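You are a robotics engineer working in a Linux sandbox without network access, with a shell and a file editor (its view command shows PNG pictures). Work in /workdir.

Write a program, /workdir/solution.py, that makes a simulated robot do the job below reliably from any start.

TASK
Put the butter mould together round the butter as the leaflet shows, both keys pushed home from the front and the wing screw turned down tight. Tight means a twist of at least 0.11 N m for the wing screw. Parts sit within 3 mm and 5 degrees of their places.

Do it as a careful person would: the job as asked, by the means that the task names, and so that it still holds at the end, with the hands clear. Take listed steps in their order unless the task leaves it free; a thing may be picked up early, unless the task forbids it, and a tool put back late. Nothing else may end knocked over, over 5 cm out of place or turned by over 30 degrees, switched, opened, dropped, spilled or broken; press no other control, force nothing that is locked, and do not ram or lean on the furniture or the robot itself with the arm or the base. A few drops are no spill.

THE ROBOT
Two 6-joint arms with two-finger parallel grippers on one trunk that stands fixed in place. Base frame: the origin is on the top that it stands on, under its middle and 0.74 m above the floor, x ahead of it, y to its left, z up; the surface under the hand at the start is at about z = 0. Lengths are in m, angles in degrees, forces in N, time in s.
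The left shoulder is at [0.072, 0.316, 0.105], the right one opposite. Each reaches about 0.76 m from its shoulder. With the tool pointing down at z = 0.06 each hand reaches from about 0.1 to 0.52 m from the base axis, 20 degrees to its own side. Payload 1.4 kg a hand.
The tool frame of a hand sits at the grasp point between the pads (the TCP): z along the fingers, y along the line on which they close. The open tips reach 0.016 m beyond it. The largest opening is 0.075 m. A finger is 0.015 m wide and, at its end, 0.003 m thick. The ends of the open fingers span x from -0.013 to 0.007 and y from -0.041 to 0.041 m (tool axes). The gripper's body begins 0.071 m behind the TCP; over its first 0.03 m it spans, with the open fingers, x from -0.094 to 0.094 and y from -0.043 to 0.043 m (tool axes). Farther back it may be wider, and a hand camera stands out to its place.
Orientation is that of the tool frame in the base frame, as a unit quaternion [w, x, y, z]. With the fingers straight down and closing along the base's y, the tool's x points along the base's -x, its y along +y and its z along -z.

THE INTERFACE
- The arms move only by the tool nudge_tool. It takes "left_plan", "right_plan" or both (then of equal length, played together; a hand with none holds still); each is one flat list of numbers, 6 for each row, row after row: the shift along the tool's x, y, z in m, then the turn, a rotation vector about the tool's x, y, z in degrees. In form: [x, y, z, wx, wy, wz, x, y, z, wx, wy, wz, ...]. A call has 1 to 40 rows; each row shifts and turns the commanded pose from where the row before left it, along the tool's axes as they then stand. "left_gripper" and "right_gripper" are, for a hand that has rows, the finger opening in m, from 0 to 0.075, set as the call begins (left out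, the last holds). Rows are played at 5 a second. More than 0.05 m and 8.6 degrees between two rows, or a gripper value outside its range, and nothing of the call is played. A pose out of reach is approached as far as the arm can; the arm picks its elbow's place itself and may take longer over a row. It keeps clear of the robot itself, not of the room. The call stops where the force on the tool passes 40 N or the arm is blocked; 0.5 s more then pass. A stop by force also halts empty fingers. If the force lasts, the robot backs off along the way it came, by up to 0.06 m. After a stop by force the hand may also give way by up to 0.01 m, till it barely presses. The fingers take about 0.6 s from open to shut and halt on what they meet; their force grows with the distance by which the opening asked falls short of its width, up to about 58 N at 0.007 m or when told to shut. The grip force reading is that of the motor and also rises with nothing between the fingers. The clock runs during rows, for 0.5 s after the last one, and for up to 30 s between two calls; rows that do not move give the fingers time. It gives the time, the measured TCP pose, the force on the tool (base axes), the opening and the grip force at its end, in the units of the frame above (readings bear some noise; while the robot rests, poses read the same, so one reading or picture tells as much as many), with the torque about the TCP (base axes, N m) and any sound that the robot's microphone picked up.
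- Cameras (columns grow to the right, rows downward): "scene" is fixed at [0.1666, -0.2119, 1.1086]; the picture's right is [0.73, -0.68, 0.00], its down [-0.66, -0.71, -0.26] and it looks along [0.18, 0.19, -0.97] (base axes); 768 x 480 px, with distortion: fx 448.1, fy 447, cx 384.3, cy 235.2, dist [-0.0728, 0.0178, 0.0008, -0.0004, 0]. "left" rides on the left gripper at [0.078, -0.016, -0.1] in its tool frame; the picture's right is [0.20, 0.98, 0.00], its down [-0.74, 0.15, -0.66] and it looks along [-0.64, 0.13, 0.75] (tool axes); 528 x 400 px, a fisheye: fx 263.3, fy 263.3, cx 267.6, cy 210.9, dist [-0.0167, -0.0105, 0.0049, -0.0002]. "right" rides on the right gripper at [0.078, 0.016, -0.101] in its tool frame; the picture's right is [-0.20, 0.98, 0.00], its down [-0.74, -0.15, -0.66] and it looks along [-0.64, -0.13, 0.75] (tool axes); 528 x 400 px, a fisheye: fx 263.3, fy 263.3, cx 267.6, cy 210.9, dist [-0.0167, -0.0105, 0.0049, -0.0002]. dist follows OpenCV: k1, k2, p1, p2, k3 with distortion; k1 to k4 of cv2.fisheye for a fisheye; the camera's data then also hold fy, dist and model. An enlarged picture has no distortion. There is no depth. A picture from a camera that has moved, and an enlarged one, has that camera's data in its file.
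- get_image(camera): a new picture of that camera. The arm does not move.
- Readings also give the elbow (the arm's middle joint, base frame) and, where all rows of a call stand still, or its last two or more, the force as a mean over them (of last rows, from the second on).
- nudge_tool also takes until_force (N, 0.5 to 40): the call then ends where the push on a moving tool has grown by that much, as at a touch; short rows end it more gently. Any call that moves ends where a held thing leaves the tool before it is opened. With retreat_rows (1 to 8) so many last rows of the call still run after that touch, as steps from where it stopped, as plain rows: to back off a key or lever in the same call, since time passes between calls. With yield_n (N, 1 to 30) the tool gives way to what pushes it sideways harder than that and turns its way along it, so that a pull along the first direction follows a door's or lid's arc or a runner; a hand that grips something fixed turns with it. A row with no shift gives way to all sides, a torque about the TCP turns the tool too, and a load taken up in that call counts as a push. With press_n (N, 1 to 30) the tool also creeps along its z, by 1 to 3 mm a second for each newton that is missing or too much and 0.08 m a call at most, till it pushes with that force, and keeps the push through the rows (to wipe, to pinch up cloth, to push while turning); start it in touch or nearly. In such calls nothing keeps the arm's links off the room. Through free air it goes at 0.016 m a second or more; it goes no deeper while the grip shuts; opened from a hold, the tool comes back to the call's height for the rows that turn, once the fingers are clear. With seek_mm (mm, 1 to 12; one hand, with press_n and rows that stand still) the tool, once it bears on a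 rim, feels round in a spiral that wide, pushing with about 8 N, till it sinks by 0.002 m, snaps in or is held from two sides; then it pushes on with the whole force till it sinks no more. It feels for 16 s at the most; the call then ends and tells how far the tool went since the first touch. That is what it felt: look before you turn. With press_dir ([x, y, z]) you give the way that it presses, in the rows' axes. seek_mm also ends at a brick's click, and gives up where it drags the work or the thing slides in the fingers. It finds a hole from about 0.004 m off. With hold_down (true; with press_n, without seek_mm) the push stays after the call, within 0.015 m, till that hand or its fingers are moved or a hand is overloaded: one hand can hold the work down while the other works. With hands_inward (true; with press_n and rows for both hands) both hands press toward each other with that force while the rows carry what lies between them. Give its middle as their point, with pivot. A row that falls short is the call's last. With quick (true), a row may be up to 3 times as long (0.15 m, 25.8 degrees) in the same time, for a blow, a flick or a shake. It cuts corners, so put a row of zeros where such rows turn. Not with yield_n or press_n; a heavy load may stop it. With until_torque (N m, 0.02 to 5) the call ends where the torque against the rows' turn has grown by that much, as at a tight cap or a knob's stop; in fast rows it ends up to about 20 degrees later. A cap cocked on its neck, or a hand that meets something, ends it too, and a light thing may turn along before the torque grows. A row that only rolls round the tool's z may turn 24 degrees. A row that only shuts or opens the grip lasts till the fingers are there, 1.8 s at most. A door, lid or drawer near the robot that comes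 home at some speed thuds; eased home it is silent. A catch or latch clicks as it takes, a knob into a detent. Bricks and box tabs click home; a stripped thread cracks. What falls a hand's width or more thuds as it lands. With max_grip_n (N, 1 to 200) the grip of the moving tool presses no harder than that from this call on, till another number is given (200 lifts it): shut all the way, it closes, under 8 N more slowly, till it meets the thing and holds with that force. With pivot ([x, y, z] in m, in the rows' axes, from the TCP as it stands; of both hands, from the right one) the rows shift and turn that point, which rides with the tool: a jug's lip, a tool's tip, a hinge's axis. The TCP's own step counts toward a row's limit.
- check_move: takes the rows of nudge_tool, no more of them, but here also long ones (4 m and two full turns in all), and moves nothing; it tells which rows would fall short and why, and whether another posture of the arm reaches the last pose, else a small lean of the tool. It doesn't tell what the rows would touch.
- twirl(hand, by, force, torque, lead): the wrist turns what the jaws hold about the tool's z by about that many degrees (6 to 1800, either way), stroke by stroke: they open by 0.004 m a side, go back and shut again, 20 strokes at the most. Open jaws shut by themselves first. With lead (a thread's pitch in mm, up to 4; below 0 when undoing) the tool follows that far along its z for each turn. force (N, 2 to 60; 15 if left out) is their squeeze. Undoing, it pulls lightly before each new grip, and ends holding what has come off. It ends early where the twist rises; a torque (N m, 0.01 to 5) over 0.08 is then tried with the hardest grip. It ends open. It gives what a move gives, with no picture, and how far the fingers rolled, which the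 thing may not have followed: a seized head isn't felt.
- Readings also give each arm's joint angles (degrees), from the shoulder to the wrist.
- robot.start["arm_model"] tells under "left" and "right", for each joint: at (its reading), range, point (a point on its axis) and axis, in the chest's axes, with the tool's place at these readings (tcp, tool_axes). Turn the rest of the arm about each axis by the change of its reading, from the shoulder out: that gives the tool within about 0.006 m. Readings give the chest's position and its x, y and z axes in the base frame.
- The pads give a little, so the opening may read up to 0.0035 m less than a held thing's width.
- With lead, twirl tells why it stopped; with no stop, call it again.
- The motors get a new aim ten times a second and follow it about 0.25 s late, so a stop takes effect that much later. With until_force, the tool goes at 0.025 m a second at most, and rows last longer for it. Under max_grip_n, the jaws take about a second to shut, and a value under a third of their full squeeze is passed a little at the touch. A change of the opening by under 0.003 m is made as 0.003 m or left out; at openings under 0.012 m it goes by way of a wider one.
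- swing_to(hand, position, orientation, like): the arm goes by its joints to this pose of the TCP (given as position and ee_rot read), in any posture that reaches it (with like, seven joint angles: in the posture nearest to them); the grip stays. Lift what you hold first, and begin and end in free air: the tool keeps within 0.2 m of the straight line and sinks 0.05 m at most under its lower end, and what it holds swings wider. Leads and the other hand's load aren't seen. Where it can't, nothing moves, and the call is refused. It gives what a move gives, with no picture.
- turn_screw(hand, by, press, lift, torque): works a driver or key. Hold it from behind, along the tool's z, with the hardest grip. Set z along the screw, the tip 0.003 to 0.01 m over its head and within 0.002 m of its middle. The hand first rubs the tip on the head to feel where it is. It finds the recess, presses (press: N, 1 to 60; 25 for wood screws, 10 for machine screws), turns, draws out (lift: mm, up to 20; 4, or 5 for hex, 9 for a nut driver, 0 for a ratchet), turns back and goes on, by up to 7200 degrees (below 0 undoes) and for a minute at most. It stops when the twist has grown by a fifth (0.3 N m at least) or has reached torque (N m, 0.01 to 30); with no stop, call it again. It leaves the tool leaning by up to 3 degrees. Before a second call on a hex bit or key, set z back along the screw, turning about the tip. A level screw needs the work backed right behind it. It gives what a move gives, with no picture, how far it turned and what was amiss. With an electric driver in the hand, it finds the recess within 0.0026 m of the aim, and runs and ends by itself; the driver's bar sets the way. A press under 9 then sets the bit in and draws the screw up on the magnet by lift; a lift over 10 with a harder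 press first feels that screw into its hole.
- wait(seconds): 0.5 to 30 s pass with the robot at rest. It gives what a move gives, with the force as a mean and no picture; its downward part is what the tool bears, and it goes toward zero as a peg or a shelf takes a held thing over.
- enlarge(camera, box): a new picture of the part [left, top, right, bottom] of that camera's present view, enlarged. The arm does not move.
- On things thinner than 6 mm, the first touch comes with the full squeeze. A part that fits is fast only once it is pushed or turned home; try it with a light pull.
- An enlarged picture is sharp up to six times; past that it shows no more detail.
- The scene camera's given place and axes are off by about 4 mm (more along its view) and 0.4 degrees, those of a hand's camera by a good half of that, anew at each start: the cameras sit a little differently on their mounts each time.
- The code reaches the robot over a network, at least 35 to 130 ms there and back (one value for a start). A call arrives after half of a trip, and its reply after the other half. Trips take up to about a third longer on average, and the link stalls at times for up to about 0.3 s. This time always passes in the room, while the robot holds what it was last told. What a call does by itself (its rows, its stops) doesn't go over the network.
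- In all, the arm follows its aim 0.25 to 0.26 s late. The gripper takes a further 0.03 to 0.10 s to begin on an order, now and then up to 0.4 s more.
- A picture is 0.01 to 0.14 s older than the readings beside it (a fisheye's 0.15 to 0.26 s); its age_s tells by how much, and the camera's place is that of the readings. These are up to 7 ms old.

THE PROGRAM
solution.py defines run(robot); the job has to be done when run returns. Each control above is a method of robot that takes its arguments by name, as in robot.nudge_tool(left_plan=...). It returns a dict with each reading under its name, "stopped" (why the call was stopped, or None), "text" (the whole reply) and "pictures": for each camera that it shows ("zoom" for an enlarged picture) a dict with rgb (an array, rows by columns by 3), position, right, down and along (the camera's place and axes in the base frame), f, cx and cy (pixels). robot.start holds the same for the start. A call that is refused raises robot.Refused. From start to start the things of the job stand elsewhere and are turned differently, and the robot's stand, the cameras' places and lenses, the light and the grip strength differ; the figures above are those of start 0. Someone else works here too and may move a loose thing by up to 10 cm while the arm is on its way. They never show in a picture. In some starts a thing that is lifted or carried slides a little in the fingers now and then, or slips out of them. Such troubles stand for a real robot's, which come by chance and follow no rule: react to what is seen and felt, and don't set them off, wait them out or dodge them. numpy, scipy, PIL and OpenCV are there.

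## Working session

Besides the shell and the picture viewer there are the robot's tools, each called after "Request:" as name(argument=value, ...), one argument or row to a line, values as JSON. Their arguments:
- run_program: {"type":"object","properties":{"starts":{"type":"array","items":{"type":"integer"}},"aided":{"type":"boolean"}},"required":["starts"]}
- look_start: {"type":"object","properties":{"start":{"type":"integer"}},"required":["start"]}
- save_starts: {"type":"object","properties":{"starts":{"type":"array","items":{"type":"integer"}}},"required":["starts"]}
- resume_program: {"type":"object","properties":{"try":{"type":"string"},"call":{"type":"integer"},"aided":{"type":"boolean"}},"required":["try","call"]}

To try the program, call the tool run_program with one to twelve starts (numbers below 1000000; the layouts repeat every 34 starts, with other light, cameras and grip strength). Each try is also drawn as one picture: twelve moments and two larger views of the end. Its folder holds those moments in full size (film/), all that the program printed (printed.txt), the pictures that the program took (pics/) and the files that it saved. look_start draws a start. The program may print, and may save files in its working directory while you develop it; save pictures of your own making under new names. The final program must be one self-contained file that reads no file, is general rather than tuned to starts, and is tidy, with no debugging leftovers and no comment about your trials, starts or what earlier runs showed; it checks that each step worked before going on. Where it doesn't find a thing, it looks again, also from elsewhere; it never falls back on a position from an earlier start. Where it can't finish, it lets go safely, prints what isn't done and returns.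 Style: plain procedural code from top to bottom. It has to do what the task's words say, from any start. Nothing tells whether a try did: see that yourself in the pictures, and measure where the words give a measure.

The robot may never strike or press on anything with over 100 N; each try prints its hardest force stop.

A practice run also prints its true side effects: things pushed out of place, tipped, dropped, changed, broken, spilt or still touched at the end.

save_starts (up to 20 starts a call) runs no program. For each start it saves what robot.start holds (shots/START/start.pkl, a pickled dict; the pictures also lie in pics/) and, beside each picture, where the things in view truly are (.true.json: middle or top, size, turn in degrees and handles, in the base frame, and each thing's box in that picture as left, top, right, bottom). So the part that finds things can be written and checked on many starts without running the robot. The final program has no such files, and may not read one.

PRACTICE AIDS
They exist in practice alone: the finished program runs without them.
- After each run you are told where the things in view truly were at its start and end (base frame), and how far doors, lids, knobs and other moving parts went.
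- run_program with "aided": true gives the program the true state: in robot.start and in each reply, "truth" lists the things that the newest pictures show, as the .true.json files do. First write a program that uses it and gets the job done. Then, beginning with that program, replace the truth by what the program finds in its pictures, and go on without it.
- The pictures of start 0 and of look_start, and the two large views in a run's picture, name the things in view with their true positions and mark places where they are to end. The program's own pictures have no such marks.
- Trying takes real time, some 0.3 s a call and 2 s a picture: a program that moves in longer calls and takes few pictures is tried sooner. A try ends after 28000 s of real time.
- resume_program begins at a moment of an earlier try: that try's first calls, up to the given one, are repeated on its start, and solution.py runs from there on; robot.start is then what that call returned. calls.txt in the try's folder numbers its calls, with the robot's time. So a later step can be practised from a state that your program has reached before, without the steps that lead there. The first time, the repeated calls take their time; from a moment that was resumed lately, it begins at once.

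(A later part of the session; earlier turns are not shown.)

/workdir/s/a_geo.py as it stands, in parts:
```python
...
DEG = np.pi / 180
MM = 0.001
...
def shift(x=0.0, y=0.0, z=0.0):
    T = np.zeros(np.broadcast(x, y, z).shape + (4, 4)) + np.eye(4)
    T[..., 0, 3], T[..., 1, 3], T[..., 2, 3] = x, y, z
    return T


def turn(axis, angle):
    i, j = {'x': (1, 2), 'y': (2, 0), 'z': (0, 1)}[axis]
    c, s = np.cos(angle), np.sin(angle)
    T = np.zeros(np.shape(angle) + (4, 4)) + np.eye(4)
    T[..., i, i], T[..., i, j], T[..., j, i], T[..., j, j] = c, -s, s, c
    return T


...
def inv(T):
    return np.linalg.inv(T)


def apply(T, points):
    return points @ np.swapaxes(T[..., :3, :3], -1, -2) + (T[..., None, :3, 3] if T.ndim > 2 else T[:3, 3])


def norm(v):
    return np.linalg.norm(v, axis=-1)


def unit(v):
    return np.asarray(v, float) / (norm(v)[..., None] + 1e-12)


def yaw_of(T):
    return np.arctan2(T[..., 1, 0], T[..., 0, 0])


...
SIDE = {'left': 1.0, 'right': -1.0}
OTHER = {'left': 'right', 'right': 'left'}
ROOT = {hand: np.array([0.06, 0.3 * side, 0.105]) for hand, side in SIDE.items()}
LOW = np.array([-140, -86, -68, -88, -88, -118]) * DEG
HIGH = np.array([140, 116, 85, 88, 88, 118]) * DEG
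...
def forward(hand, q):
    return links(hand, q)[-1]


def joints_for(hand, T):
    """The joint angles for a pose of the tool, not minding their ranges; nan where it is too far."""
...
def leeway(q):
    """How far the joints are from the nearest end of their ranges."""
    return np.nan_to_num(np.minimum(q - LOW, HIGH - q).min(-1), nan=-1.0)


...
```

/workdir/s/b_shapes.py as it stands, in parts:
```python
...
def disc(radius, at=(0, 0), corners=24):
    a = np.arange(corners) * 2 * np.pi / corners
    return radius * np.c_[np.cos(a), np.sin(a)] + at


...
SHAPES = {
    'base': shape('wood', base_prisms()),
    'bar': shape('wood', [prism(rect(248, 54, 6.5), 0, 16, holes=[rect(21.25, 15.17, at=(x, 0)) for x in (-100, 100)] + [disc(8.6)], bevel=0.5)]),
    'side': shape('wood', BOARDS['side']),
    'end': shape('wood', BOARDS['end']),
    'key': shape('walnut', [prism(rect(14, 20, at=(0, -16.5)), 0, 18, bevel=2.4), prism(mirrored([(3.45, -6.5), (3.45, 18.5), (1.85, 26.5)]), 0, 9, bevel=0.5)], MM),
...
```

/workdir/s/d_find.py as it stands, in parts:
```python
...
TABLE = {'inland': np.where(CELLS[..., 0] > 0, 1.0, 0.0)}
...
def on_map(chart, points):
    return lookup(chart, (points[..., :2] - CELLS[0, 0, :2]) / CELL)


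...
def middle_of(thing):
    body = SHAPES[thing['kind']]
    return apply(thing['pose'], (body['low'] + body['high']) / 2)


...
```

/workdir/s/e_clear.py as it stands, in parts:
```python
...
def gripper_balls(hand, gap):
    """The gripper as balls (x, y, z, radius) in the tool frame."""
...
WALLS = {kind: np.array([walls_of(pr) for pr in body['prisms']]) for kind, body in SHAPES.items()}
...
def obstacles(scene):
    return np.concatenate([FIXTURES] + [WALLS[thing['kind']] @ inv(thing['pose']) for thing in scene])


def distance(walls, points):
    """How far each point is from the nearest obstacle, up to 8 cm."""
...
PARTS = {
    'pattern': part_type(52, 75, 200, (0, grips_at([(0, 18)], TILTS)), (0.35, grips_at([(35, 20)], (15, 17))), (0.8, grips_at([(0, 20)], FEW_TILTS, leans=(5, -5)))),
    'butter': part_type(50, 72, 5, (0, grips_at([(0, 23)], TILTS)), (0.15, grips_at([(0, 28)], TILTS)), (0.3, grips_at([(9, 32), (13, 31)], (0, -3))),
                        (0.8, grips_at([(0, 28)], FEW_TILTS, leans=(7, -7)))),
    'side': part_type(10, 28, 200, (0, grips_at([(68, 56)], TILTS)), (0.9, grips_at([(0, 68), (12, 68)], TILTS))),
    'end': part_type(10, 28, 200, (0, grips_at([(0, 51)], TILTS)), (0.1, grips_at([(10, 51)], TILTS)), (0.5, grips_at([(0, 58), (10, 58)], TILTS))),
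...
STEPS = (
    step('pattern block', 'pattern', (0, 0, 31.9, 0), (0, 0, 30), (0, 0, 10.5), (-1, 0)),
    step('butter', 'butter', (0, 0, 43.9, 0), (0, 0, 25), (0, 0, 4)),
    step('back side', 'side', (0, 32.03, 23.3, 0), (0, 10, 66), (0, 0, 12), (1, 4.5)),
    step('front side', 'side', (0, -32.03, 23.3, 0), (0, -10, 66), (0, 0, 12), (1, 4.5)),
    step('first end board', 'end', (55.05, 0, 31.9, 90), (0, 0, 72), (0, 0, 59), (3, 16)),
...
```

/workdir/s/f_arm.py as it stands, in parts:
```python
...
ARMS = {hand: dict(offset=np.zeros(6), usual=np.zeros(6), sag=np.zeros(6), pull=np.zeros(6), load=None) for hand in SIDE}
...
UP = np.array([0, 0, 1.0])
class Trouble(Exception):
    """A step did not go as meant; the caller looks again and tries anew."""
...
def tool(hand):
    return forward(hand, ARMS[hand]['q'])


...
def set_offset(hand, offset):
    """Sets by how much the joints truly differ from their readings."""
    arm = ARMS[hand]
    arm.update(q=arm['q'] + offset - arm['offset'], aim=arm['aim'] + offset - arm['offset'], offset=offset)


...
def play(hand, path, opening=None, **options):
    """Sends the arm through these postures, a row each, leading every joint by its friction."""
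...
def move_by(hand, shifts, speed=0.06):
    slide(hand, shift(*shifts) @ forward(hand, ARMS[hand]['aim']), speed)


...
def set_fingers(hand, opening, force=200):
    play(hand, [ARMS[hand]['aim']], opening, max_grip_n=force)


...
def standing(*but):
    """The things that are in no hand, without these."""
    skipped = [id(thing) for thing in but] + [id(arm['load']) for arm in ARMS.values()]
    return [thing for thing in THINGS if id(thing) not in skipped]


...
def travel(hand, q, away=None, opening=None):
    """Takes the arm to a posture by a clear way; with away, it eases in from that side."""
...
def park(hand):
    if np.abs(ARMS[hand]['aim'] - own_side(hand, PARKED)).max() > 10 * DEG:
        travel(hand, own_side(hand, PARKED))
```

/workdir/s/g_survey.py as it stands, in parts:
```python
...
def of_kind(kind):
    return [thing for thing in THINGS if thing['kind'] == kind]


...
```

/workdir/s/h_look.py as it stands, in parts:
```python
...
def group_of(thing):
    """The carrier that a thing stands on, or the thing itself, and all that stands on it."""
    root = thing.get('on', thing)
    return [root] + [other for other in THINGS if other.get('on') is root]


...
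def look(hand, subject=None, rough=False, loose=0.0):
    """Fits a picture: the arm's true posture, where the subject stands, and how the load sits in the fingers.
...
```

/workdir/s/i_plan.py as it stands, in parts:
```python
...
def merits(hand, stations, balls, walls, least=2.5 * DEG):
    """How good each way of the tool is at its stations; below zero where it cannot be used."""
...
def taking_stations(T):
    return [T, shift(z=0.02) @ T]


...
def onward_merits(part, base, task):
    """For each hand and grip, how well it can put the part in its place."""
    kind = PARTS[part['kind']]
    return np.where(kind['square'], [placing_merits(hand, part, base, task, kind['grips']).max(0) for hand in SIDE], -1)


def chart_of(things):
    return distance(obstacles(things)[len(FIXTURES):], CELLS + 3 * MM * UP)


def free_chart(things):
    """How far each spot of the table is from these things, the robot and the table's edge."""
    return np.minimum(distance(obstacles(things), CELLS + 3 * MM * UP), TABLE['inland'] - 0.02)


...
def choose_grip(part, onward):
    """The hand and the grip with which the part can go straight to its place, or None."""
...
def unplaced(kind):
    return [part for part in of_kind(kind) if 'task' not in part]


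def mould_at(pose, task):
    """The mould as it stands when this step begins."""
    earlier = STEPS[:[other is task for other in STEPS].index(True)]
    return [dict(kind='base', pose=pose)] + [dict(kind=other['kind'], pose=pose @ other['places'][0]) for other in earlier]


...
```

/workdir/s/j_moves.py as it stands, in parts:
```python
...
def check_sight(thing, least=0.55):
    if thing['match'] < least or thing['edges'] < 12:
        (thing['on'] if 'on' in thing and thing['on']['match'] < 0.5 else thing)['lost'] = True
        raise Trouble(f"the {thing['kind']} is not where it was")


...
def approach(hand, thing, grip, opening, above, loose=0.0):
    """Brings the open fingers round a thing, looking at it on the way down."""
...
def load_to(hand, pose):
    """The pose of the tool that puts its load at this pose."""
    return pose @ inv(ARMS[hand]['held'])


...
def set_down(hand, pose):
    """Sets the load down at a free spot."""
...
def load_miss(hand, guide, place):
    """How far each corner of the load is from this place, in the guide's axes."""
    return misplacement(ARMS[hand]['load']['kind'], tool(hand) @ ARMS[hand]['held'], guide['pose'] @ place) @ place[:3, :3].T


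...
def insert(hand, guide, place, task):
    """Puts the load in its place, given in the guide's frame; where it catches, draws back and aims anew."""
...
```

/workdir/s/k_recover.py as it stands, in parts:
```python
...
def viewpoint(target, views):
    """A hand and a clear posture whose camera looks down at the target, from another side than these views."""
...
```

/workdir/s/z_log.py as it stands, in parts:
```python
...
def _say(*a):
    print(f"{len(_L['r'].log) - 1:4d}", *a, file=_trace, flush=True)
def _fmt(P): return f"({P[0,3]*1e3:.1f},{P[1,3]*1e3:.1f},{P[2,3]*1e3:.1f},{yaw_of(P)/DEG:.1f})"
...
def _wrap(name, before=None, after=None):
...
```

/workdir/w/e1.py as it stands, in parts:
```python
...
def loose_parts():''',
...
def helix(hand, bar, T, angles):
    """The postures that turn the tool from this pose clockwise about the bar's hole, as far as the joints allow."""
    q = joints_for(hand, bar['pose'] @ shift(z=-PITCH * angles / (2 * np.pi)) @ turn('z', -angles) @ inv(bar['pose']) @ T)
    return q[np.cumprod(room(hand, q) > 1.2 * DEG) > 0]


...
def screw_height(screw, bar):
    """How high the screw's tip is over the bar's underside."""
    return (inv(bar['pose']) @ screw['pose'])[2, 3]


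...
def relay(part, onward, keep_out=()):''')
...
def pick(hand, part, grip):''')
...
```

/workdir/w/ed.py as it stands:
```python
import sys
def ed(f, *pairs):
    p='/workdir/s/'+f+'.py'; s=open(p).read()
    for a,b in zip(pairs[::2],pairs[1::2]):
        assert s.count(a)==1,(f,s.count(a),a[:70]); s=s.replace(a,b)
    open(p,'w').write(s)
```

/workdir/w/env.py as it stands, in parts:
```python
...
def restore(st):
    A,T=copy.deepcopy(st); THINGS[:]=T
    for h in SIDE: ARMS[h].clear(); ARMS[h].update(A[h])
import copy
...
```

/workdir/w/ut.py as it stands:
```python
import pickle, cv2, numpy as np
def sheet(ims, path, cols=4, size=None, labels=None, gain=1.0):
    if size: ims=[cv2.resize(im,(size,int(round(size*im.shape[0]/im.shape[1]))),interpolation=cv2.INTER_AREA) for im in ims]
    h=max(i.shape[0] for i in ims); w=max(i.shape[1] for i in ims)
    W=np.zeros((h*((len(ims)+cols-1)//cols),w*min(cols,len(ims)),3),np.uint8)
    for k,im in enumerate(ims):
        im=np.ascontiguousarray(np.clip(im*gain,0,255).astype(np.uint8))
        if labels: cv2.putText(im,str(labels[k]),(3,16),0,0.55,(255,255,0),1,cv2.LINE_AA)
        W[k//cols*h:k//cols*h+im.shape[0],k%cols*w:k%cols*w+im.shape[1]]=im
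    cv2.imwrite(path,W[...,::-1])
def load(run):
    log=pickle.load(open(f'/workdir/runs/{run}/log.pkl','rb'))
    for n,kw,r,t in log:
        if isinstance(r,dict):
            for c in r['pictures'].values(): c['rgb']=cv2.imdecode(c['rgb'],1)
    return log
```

```bash
cd /workdir && cat > w/e6.py <<'E'
import sys; sys.path.insert(0,'w')
from ed import ed
ed('e_clear',
"(norm(upper_arm) - balls[:, 3]).min(-1) - 0.05)", "(norm(upper_arm) - balls[:, 3]).min(-1) - 0.062)",
'''def step(name, kind, place, hover, near, let_go=(-1.5, -1.5), beside=0, bear=0):
    """A part's place on the base, with two stations on the way there and the least and most height at which it is let go (mm).

    A part that hides its place is aimed from beside it; one that slides in level bears down on its way."""''',
'''def step(name, kind, place, hover, near, let_go, within, beside=0, bear=0):
    """A part's place on the base, with two stations on the way there and the least and most height at which it is let go (mm).

    Within tells for these two heights how far off the part may be seen if it has not caught on the way. A part that hides its
    place is aimed from beside it; one that slides in level bears down on its way."""''',
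"let_go=np.array(let_go) * MM, beside", "let_go=np.array(let_go) * MM, within=np.array(within) * MM,\n                beside",
"(0, 0, 10.5), (-1, 0)),", "(0, 0, 10.5), (-1, 0), (3.2, 3.2)),",
"(0, 0, 25), (0, 0, 4)),", "(0, 0, 25), (0, 0, 4), (-1.5, -1.5), (3, 3)),",
"(0, 10, 66), (0, 0, 12), (1, 4.5)),", "(0, 10, 66), (0, 0, 12), (1, 4.5), (4.8, 6.5)),",
"(0, -10, 66), (0, 0, 12), (1, 4.5)),", "(0, -10, 66), (0, 0, 12), (1, 4.5), (4.8, 6.5)),",
"(55.05, 0, 31.9, 90), (0, 0, 72), (0, 0, 59), (3, 16)),", "(55.05, 0, 31.9, 90), (0, 0, 72), (0, 0, 59), (3, 16), (8, 21)),",
"(-55.05, 0, 31.9, 90), (0, 0, 72), (0, 0, 59), (3, 16)),", "(-55.05, 0, 31.9, 90), (0, 0, 72), (0, 0, 59), (3, 16), (8, 21)),",
"(0, 0, 16), (0, 3)),", "(0, 0, 16), (0, 3), (4, 7)),",
"(-1, 2), beside=45),", "(-1, 2), (5, 7), beside=45),",
"(100, -0.45, 131.9, 0), (0, -56, 18), (0, -45, 3), (-7, -7), bear", "(100, -0.45, 131.9, 0), (0, -56, 18), (0, -45, 3), (-7, -7), (2.5, 2.5), bear",
"(-100, -0.45, 131.9, 0), (0, -56, 18), (0, -45, 3), (-7, -7), bear", "(-100, -0.45, 131.9, 0), (0, -56, 18), (0, -45, 3), (-7, -7), (2.5, 2.5), bear",
"(0, 0, 13.5), (-2, -2)),", "(0, 0, 13.5), (-2, -2), (5.5, 5.5)),")
ed('f_arm',
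"pull=np.zeros(6), load=None) for", "pull=np.zeros(6), load=None, barred=[]) for",
'''    """How far a posture is from a stretched arm and from the ends of the joints' ranges, which hold for the angles as read."""
    return np.fmin(leeway(q - ARMS[hand]['offset']), (q[..., 2] + 60 * DEG) / 3)
''',
'''    """How far a posture is from a stretched arm, from postures that the robot refused, and from the ends of the joints' ranges as read."""
    spare = np.fmin(leeway(q - ARMS[hand]['offset']), (q[..., 2] + 60 * DEG) / 3)
    for barred in ARMS[hand]['barred']:
        spare = np.fmin(spare, np.abs(q - barred).max(-1) - 8 * DEG)
    return spare
''',
'''def regain(hand):
    """After a stop the commanded pose is unknown: sets it to where the arm is."""
    arm = ARMS[hand]
    T = forward(hand, np.clip(arm['q'] - arm['offset'], LOW + 0.3 * DEG, HIGH - 0.3 * DEG))
    x, y, z, w = Rotation.from_matrix(T[:3, :3]).as_quat()
''',
'''def command(hand, T):
    """Sets the commanded pose outright, since rows only change it and no reading tells it."""
    x, y, z, w = Rotation.from_matrix(T[:3, :3]).as_quat()
''',
'''    arm.update(command=T, aim=joints_for(hand, T) + arm['offset'], sag=np.zeros(6), pull=np.zeros(6))
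''',
'''    ARMS[hand]['command'] = T


def regain(hand):
    """After a stop, aims the arm at where it is."""
    arm = ARMS[hand]
    read = np.clip(arm['q'] - arm['offset'], LOW + 0.3 * DEG, HIGH - 0.3 * DEG)
    command(hand, forward(hand, read))
    arm.update(aim=read + arm['offset'], sag=np.zeros(6), pull=np.zeros(6))
''',
'''        if fault:
            regain(hand)
''',
'''        if fault:
            arm['barred'] += [] if reply['stopped'] else [arm['q']]
            regain(hand)
''',
'''def upright_enough(hand, T):
    """The postures for these poses, with the tool leaning outward where the wrist cannot bend or the arm cannot reach far enough."""
    at = T[..., None, :3, 3]
    about = shift(*np.moveaxis(at, -1, 0)) @ turn('z', np.arctan2(at[..., 1] - ROOT[hand][1], at[..., 0] - ROOT[hand][0]))
    q = joints_for(hand, about @ turn('y', -np.arange(0, 50, 0.5) * DEG) @ inv(about) @ T[..., None, :, :])
''',
'''def leaning(hand, T, angles):
    """Each pose, with the tool's tip leaning away from the shoulder by each of these angles."""
    at = T[..., None, :3, 3]
    about = shift(*np.moveaxis(at, -1, 0)) @ turn('z', np.arctan2(at[..., 1] - ROOT[hand][1], at[..., 0] - ROOT[hand][0]))
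    return about @ turn('y', -angles) @ inv(about) @ T[..., None, :, :]


def upright_enough(hand, T):
    """The postures for these poses, with the tool leaning outward where the wrist cannot bend or the arm cannot reach far enough."""
    q = joints_for(hand, leaning(hand, T, np.arange(0, 50, 0.5) * DEG))
''',
'''    set_offset(hand, ARMS[hand]['usual'])
    way = route''', '''    set_offset(hand, ARMS[hand]['usual'])
    command(hand, ARMS[hand]['command'])
    way = route''')
ed('g_survey',
'''    if arm['load']:
        arm['load']['pose'] = tool(hand) @ arm['held']
''', '''    if arm['load']:
        arm['load'].update(pose=tool(hand) @ arm['held'], squeezed=min(1, arm['gap'] / 0.05) if arm['load']['kind'] == 'butter' else 1)
''')
ed('i_plan',
'''def taking_merits(hand, part, pose):
    kind = part['kind']
    walls = obstacles(standing(part) + [dict(kind=kind, pose=pose)])
    return merits(hand, taking_stations(pose @ PARTS[kind]['grips']), gripper_balls(hand, PARTS[kind]['opening']), walls)
''',
'''def taking_merits(hand, part, pose, scene=None):
    kind = part['kind']
    walls = obstacles((scene or standing(part)) + [dict(kind=kind, pose=pose)])
    return merits(hand, taking_stations(pose @ PARTS[kind]['grips']), gripper_balls(hand, PARTS[kind]['opening']), walls)


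def takeable(part, pose, scene=None):
    """The merit of the best grip on the part at this pose; below zero where no hand can take it."""
    return max(taking_merits(hand, part, pose, scene).max() for hand in SIDE)
''',
'''    return max(options, key=lambda option: option[0])[1:]
''',
'''    return max(options, key=lambda option: option[0])[1:]


def choose_push(part):
    """For a part that no hand can take: a hand, the pose of its shut fingers behind the part, and the shift that frees it."""
    own, free, options = WALLS[part['kind']] @ inv(part['pose']), free_chart(standing(part)), []
    points = apply(part['pose'], SHAPES[part['kind']]['points'][::7])
    for heading in np.arange(0, 360, 30) * DEG:
        way = turn('z', yaw_of(part['pose']) + heading)[:3, 0]
        line = middle_of(part) * (1, 1, 0) + 0.005 * UP - np.arange(0, 0.2, 0.002)[:, None] * way
        behind = line[np.argmax(distance(own, line) > 0.017)]
        for length in (0.03, 0.06, 0.1, 0.15):
            if on_map(free, points + np.linspace(0.02, length, 6)[:, None, None] * way).min() < min(0.01, on_map(free, points).min()):
                break
            after = min(takeable(part, shift(*share * length * way) @ part['pose']) for share in (0.7, 1))
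            for hand in SIDE if after > 0 else ():
                tips = shift(*behind) @ turn('z', yaw_of(part['pose']) + heading + np.arange(4) * np.pi / 2) @ turn('x', np.pi)
                T, balls = (leaning(hand, tips, np.arange(0, 45, 8) * DEG) @ shift(z=-0.016)).reshape(-1, 4, 4), gripper_balls(hand, 0)
                merit = np.minimum(merits(hand, taking_stations(T), balls, obstacles(standing())),
                                   merits(hand, [shift(*share * (length + 0.012) * way) @ T for share in (0.5, 1)], balls, obstacles(standing(part))))
                worth = merit + after + T[:, 2, 2] * -3 + np.cos(4 * heading) - 8 * length
                options += [(worth[k], hand, T[k], (length + 0.012) * way) for k in np.flatnonzero(merit > 0)]
    if not options:
        raise Trouble(f"no hand can reach the {part['kind']}")
    return max(options, key=lambda option: option[0])[1:]
''',
'''    poses, at = np.array([pose for pose, _ in way]), base['pose']
    for part in loose_parts():
        base['pose'] = poses[-1]
        shut_in = max(taking_merits(hand, part, part['pose']).max() for hand in SIDE) < 0
        base['pose'] = at
        if shut_in or on_map(chart_of([part]), apply(poses, FOOTPRINT)).min() < 0.012:
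            if max(taking_merits(hand, part, part['pose']).max() for hand in SIDE) > 0:
                return part
''',
'''    poses = np.array([pose for pose, _ in way])
    for part in loose_parts():
        task = next(task for task in STEPS[::-1] if task['kind'] == part['kind'])
        moulds = [thing for x, y in disc(0.012, corners=4) for thing in mould_at(shift(x, y) @ poses[-1], task)]
        shut_in = takeable(part, part['pose'], standing(part, *group_of(base)) + moulds) < 0
        if (shut_in or on_map(chart_of([part]), apply(poses, FOOTPRINT)).min() < 0.012) and takeable(part, part['pose']) > 0:
            return part
''')
ed('j_moves',
'''    """Shuts the fingers on something this wide."""
    for _ in range(4):
        before = ARMS[hand]['gap']
        set_fingers(hand, 0, force)
''',
'''    """Shuts the fingers on something this wide; a gentle grip closes only a little beyond the touch."""
    for _ in range(4):
        before = ARMS[hand]['gap']
        set_fingers(hand, width - 0.003 if force < 10 else 0, force)
''',
'''    carrier = part.pop('on', None)
    arm['load'] = part
''', '''    carrier = part.pop('on', None)
    part.update(match=1.0, home=carrier and (carrier, inv(carrier['pose']) @ part['pose']))
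    arm['load'] = part
''',
'''    part.update(match=1.0, squeezed=arm['gap'] / kind['width'] if part['kind'] == 'butter' else 1)
''', '',
'''    part.update(pose=tool(hand) @ arm['held'], squeezed=1)
''', '''    part.update(pose=tool(hand) @ arm['held'], squeezed=1, home=None)
''',
'''    travel(hand, upright_enough(hand, load_to(hand, shift(z=0.035) @ pose)), UP)
''', '''    park(OTHER[hand])
    travel(hand, upright_enough(hand, load_to(hand, shift(z=0.035) @ pose)), UP)
''',
'''    set_down(hand, pose)


# ---''', '''    set_down(hand, pose)


def push(part):
    """Slides a part that no hand can take to where one can."""
    hand, T, way = choose_push(part)
    approach(hand, part, inv(part['pose']) @ T, 0, 0.045)
    move_by(hand, way, 0.03)
    move_by(hand, 0.06 * UP - 0.01 * unit(way))
    part['pose'] = shift(*way - 0.012 * unit(way)) @ part['pose']
    refind(part)


# ---''',
'''            if (load_miss(hand, guide, place) @ way_out).max() < max(height, 0) + 0.0025:
''', '''            if (load_miss(hand, guide, place) @ way_out).mean() < np.interp(height, task['let_go'], task['within']):
''',
"look(hand, part, False, 2.0)\n    check_sight(part, 0.45)\n    miss", "look(hand, part, True, 2.0)\n    check_sight(part, 0.45)\n    miss",
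'''    for _ in range(4):
        onward = onward_merits(part, base, task)
        choice = choose_grip(part, onward)
        if choice:
            pick(choice[0], part, choice[1])
            return choice[0]
        relay(part, onward)
''', '''    for _ in range(6):
        onward = onward_merits(part, base, task)
        if onward.max() < 0:
            base['sited'] = False
            break
        choice = choose_grip(part, onward)
        if choice:
            pick(choice[0], part, choice[1])
            return choice[0]
        if takeable(part, part['pose']) < 0 and part['kind'] != 'butter' and 'on' not in part:
            push(part)
        else:
            relay(part, onward)
''',
'''then one that can go there straight."""''', '''then the one that is easier to get."""''',
'''choose_grip(part, onward_merits(part, base, task)) is not None))''', '''choose_grip(part, onward_merits(part, base, task)) is not None, takeable(part, part['pose']) > 0))''',
'''    q = helix(hand, bar, forward(hand, ARMS[hand]['aim']), np.arange(0, sweep, 2 * DEG))
    k, twist = 0, 0.0
    while k < len(q) - 1 and twist < 0.33:
        k = min(k + (1 if twist > 0.07 else 6), len(q) - 1)
        reading = play(hand, [q[k]])[hand + '_wrist_torque'][2]
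        twist = reading - np.median(FREE_TWISTS)
        FREE_TWISTS.append(reading)
    return twist >= 0.33
''', '''    q = helix(hand, bar, forward(hand, ARMS[hand]['aim']), np.arange(0, sweep, DEG))
    k, stride = 0, 10
    while k < len(q) - 1:
        k = min(k + stride, len(q) - 1)
        reading = play(hand, [q[k]])[hand + '_wrist_torque'][2]
        twist = reading - np.median(TWISTS['free'])
        TWISTS['free'] += [reading] * (stride == 10)
        TWISTS['stiff'] += stride * (twist > 0.2)
        if twist > 0.42 or TWISTS['stiff'] > 120:
            return True
        stride = 10 if twist < 0.07 else 2 if twist < 0.25 else 1
    return False
''',
"FREE_TWISTS = [0.09]", "TWISTS = dict(free=[0.09], stiff=0)  # the torque readings of the free-running screw, and the degrees turned against a firm twist",
"screw_height(screw, bar) > -0.002:", "screw_height(screw, bar) > 0.0015:")
ed('k_recover',
'''def refind(thing):
    """Finds a thing that has been moved or dropped, with all that stands on it."""
    thing.pop('on', None)
''', '''def fell_back(part):
    """Whether a dropped part stands again on the carrier that it was lifted from."""
    (carrier, place), last_seen = part.pop('home'), part['pose']
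    part.update(on=carrier, pose=carrier['pose'] @ place)
    hand, q = viewpoint(middle_of(part), [])
    park(OTHER[hand])
    travel(hand, q, UP)
    look(hand, part, True, 2.5)
    if part['match'] > 0.65 and part['edges'] > 30:
        return True
    part['pose'] = last_seen
    return False


def refind(thing):
    """Finds a thing that has been moved or dropped, with all that stands on it."""
    if thing.get('home') and fell_back(thing):
        return
    thing.pop('on', None)
''')
ed('z_log', "FREE_TWISTS[-4:]", "TWISTS['free'][-4:], TWISTS['stiff']", "_wrap('refind');", "_wrap('push', lambda part: _say('push', part['kind'], _fmt(part['pose']))); _wrap('fell_back', None, lambda r, *a: _say('fell_back', r)); _wrap('refind');",
"ARMS[h].update(A[h])\n", "ARMS[h].update({'barred': [], **A[h]})\n")
E
python3 w/e6.py && sed -i "s/ARMS\[h\].update(A\[h\])/ARMS[h].update({'barred':[],**A[h]})/" w/env.py && ./mk && cat > w/t33.py <<'E'
exec(open('/workdir/w/env.py').read())
for run,kind in (('029_start1','bar'),('029_start7','key')):
    marks,T=pickle.load(open(f'runs/{run}/marks.pkl','rb')); TABLE.update(T); print({k:v[0] for k,v in marks.items()})
    restore(marks['end'][1])
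    for part in unplaced(kind):
        print(part['pose'][:3,3],yaw_of(part['pose'])/DEG,takeable(part,part['pose']), of_kind('base')[0]['pose'][:3,3], yaw_of(of_kind('base')[0]['pose'])/DEG)
        t0=time.time()
        try:
            h,P,w=choose_push(part); print(h,P[:3,3]/MM,P[:3,2],w/MM,joints_for(h,P)/DEG,time.time()-t0)
        except Trouble as e: print(e)
E
python3 w/t33.py
```

```text
{'pattern block': 27, 'butter': 113, 'back side': 177, 'recover': 286, 'back side+': 287, 'front side': 357, 'first end board': 417, 'second end board': 461, 'pressing block': 508, 'bridge bar': 564, 'recover+': 564, 'bridge bar+': 566, 'recover++': 566, 'bridge bar++': 566, 'recover+++': 566, 'bridge bar+++': 566, 'recover++++': 566, 'bridge bar++++': 566, 'recover+++++': 566, 'bridge bar+++++': 566, 'recover++++++': 566, 'end': 567}
[0.58 0.23 0.  ] 75.23919754660106 -1.0 [0.3 0.2 0. ] 19.321686728016
left [622.49 218.06  19.62] [ 0.4  -0.06 -0.91] [-40.61  10.7    0.  ] [ -3.34  51.48 -31.29  45.89   2.01 -79.01] 0.20165181159973145
{'pattern block': 27, 'recover': 39, 'pattern block+': 46, 'recover+': 128, 'pattern block++': 135, 'butter': 185, 'back side': 231, 'front side': 269, 'recover++': 381, 'front side+': 382, 'recover+++': 470, 'front side++': 471, 'first end board': 517, 'second end board': 573, 'pressing block': 610, 'bridge bar': 674, 'first key': 727, 'recover++++': 727, 'first key+': 727, 'recover+++++': 727, 'first key++': 727, 'recover++++++': 727, 'first key+++': 727, 'recover+++++++': 727, 'first key++++': 727, 'recover++++++++': 727, 'first key+++++': 727, 'recover+++++++++': 727, 'end': 728}
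[ 0.28 -0.09  0.  ] -88.29918394307508 -1.0 [ 0.19 -0.    0.  ] 78.36399993410943
right [278.54 -64.47  21.  ] [-0. -0. -1.] [  2.14 -71.97   0.  ] [ 52.15  21.78  12.61  55.61  -0.   -39.56] 0.40059566497802734
[ 0.38 -0.38  0.  ] 126.15717718869081 2.750000000000002 [ 0.19 -0.    0.  ] 78.36399993410943
right [ 362.07 -365.33   21.  ] [-0.  0. -1.] [ 24.78 -33.91   0.  ] [ -6.65  18.92  16.59  54.5   -0.   -42.81] 0.35425806045532227
```

```bash
cd /workdir && (python3 w/t13.py 0 1 2 3 4 5 6 7 8 9 10 11 > w/o1 2>&1 & python3 w/t13.py 12 13 14 15 16 17 18 19 20 21 22 23 > w/o2 2>&1; wait); cat w/o1 w/o2
```

```text
0 (442,229,38)->(342,229,58) n6 legs[np.int32(2)] 10s | pat:L but:l44L sid:L sid:L end:L end:L pre:rL bar:L key:L key:L scr:L 12s
1 (418,166,-81)->(298,186,-71) n7 legs[np.int32(3)] 8s | pat:L but:l44L sid:L sid:L end:L end:L pre:R bar:lL key:L key:rL scr:L 10s
2 (439,104,-88)->(299,124,-98) n8 legs[np.int32(3)] 7s  move bar| pat:L but:r44L sid:L sid:L end:L end:L pre:L bar:L key:R key:rL scr:L 9s
3 (427,103,-163)->(267,163,107) n10 legs[np.int32(4)] 4s | pat:rL but:r5L sid:L sid:L end:L end:L pre:R bar:L key:L key:R scr:L 6s
4 (408,111,-89)->(308,131,-49) n6 legs[np.int32(3)] 5s | pat:R but:r5L sid:L sid:L end:L end:L pre:L bar:L key:rR key:R scr:L 6s
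5 (406,105,-103)->(266,105,-23) n15 legs[np.int32(3)] 3s  move bar| pat:R but:R sid:L sid:L end:L end:L pre:R bar:L key:lR key:rR scr:L 5s
6 (423,238,91)->(323,258,101) n6 legs[np.int32(6)] 6s  move bar| pat:L but:L sid:L sid:L end:L end:L pre:L bar:L key:lL key:rL scr:L 8s
7 (388,151,90)->(328,171,90) n4 legs[np.int32(6)] 8s | pat:L but:r44L sid:L sid:L end:L end:L pre:R bar:L key:L key:rL scr:L 9s
8 (420,253,-99)->(340,253,-79) n5 legs[np.int32(7)] 8s  move bar| pat:rL but:L sid:L sid:L end:L end:L pre:L bar:L key:L key:L scr:L 9s
9 (443,208,-87)->(323,208,-87) n7 legs[np.int32(3)] 8s  move bar| pat:rL but:l5L sid:L sid:L end:L end:L pre:rL bar:L key:L key:L scr:L 12s
10 (239,51,71)->(219,111,91) n4 legs[np.int32(11)] 6s | pat:rL but:R sid:L sid:L end:L end:L pre:R bar:L key:L key:R scr:L 8s
11 (370,297,-94)->(290,257,-64) n7 legs[np.int32(7)] 8s  move bar| pat:L but:l5L sid:L sid:L end:L end:L pre:L bar:rL key:L key:L scr:L 11s
12 (399,36,91)->(299,136,81) n6 legs[np.int32(6)] 6s | pat:rL but:r44L sid:L sid:L end:L end:L pre:L bar:L key:rL key:R scr:L 8s
13 (477,284,-16)->(357,244,-76) n7 legs[np.int32(3)] 7s | pat:rL but:r5L sid:L sid:L end:L end:L pre:L bar:L key:lL key:L scr:L 9s
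14 (464,195,20)->(324,195,20) n8 legs[np.int32(2)] 7s  move bar| pat:rL but:l44L sid:L sid:L end:L end:L pre:R bar:L key:rL key:rR scr:L 9s
15 (445,181,-95)->(325,201,-55) n8 legs[np.int32(3)] 7s  move bar| pat:L but:l44L sid:L sid:L end:L end:L pre:rL bar:L key:L key:rL scr:L 11s
16 (385,250,-92)->(365,250,-122) n4 legs[np.int32(7)] 10s | pat:L but:l5L sid:L sid:L end:L end:L pre:L bar:lL key:L key:rL scr:L 13s
17 (393,189,87)->(333,209,97) n4 legs[np.int32(6)] 6s | pat:L but:L sid:L sid:L end:L end:L pre:L bar:rL key:L key:rL scr:L 7s
18 (497,334,-2)->(317,274,28) n10 legs[np.int32(2)] 8s  move bar| pat:L but:L sid:L sid:L end:L end:L pre:L bar:L key:rL key:rL scr:lR 10s
19 (461,206,5)->(341,186,-55) n7 legs[np.int32(3)] 7s | pat:rL but:r44L sid:L sid:L end:L end:L pre:R bar:L key:rR key:L scr:L 8s
20 (446,222,177)->(306,262,137) n8 legs[np.int32(5)] 4s  move pattern| pat:L but:L sid:L sid:L end:L end:L pre:L bar:L key:rL key:rL scr:L 6s
21 (425,203,179)->(225,83,-91) n11 legs[np.int32(7)] 8s | pat:lL but:L sid:L sid:L end:L end:L pre:L bar:L key:R scr:L 9s
22 (517,242,1)->(277,202,11) n13 legs[np.int32(2)] 6s  move pattern move bar| pat:rL but:l44L sid:L sid:L end:L end:L pre:L bar:L key:L key:L scr:lR 9s
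23 (426,-151,89)->(306,-151,89) n8 legs[np.int32(10)] 4s  move bar| pat:R but:R sid:L sid:L end:R end:R pre:R bar:L key:R key:R scr:L 4s
```

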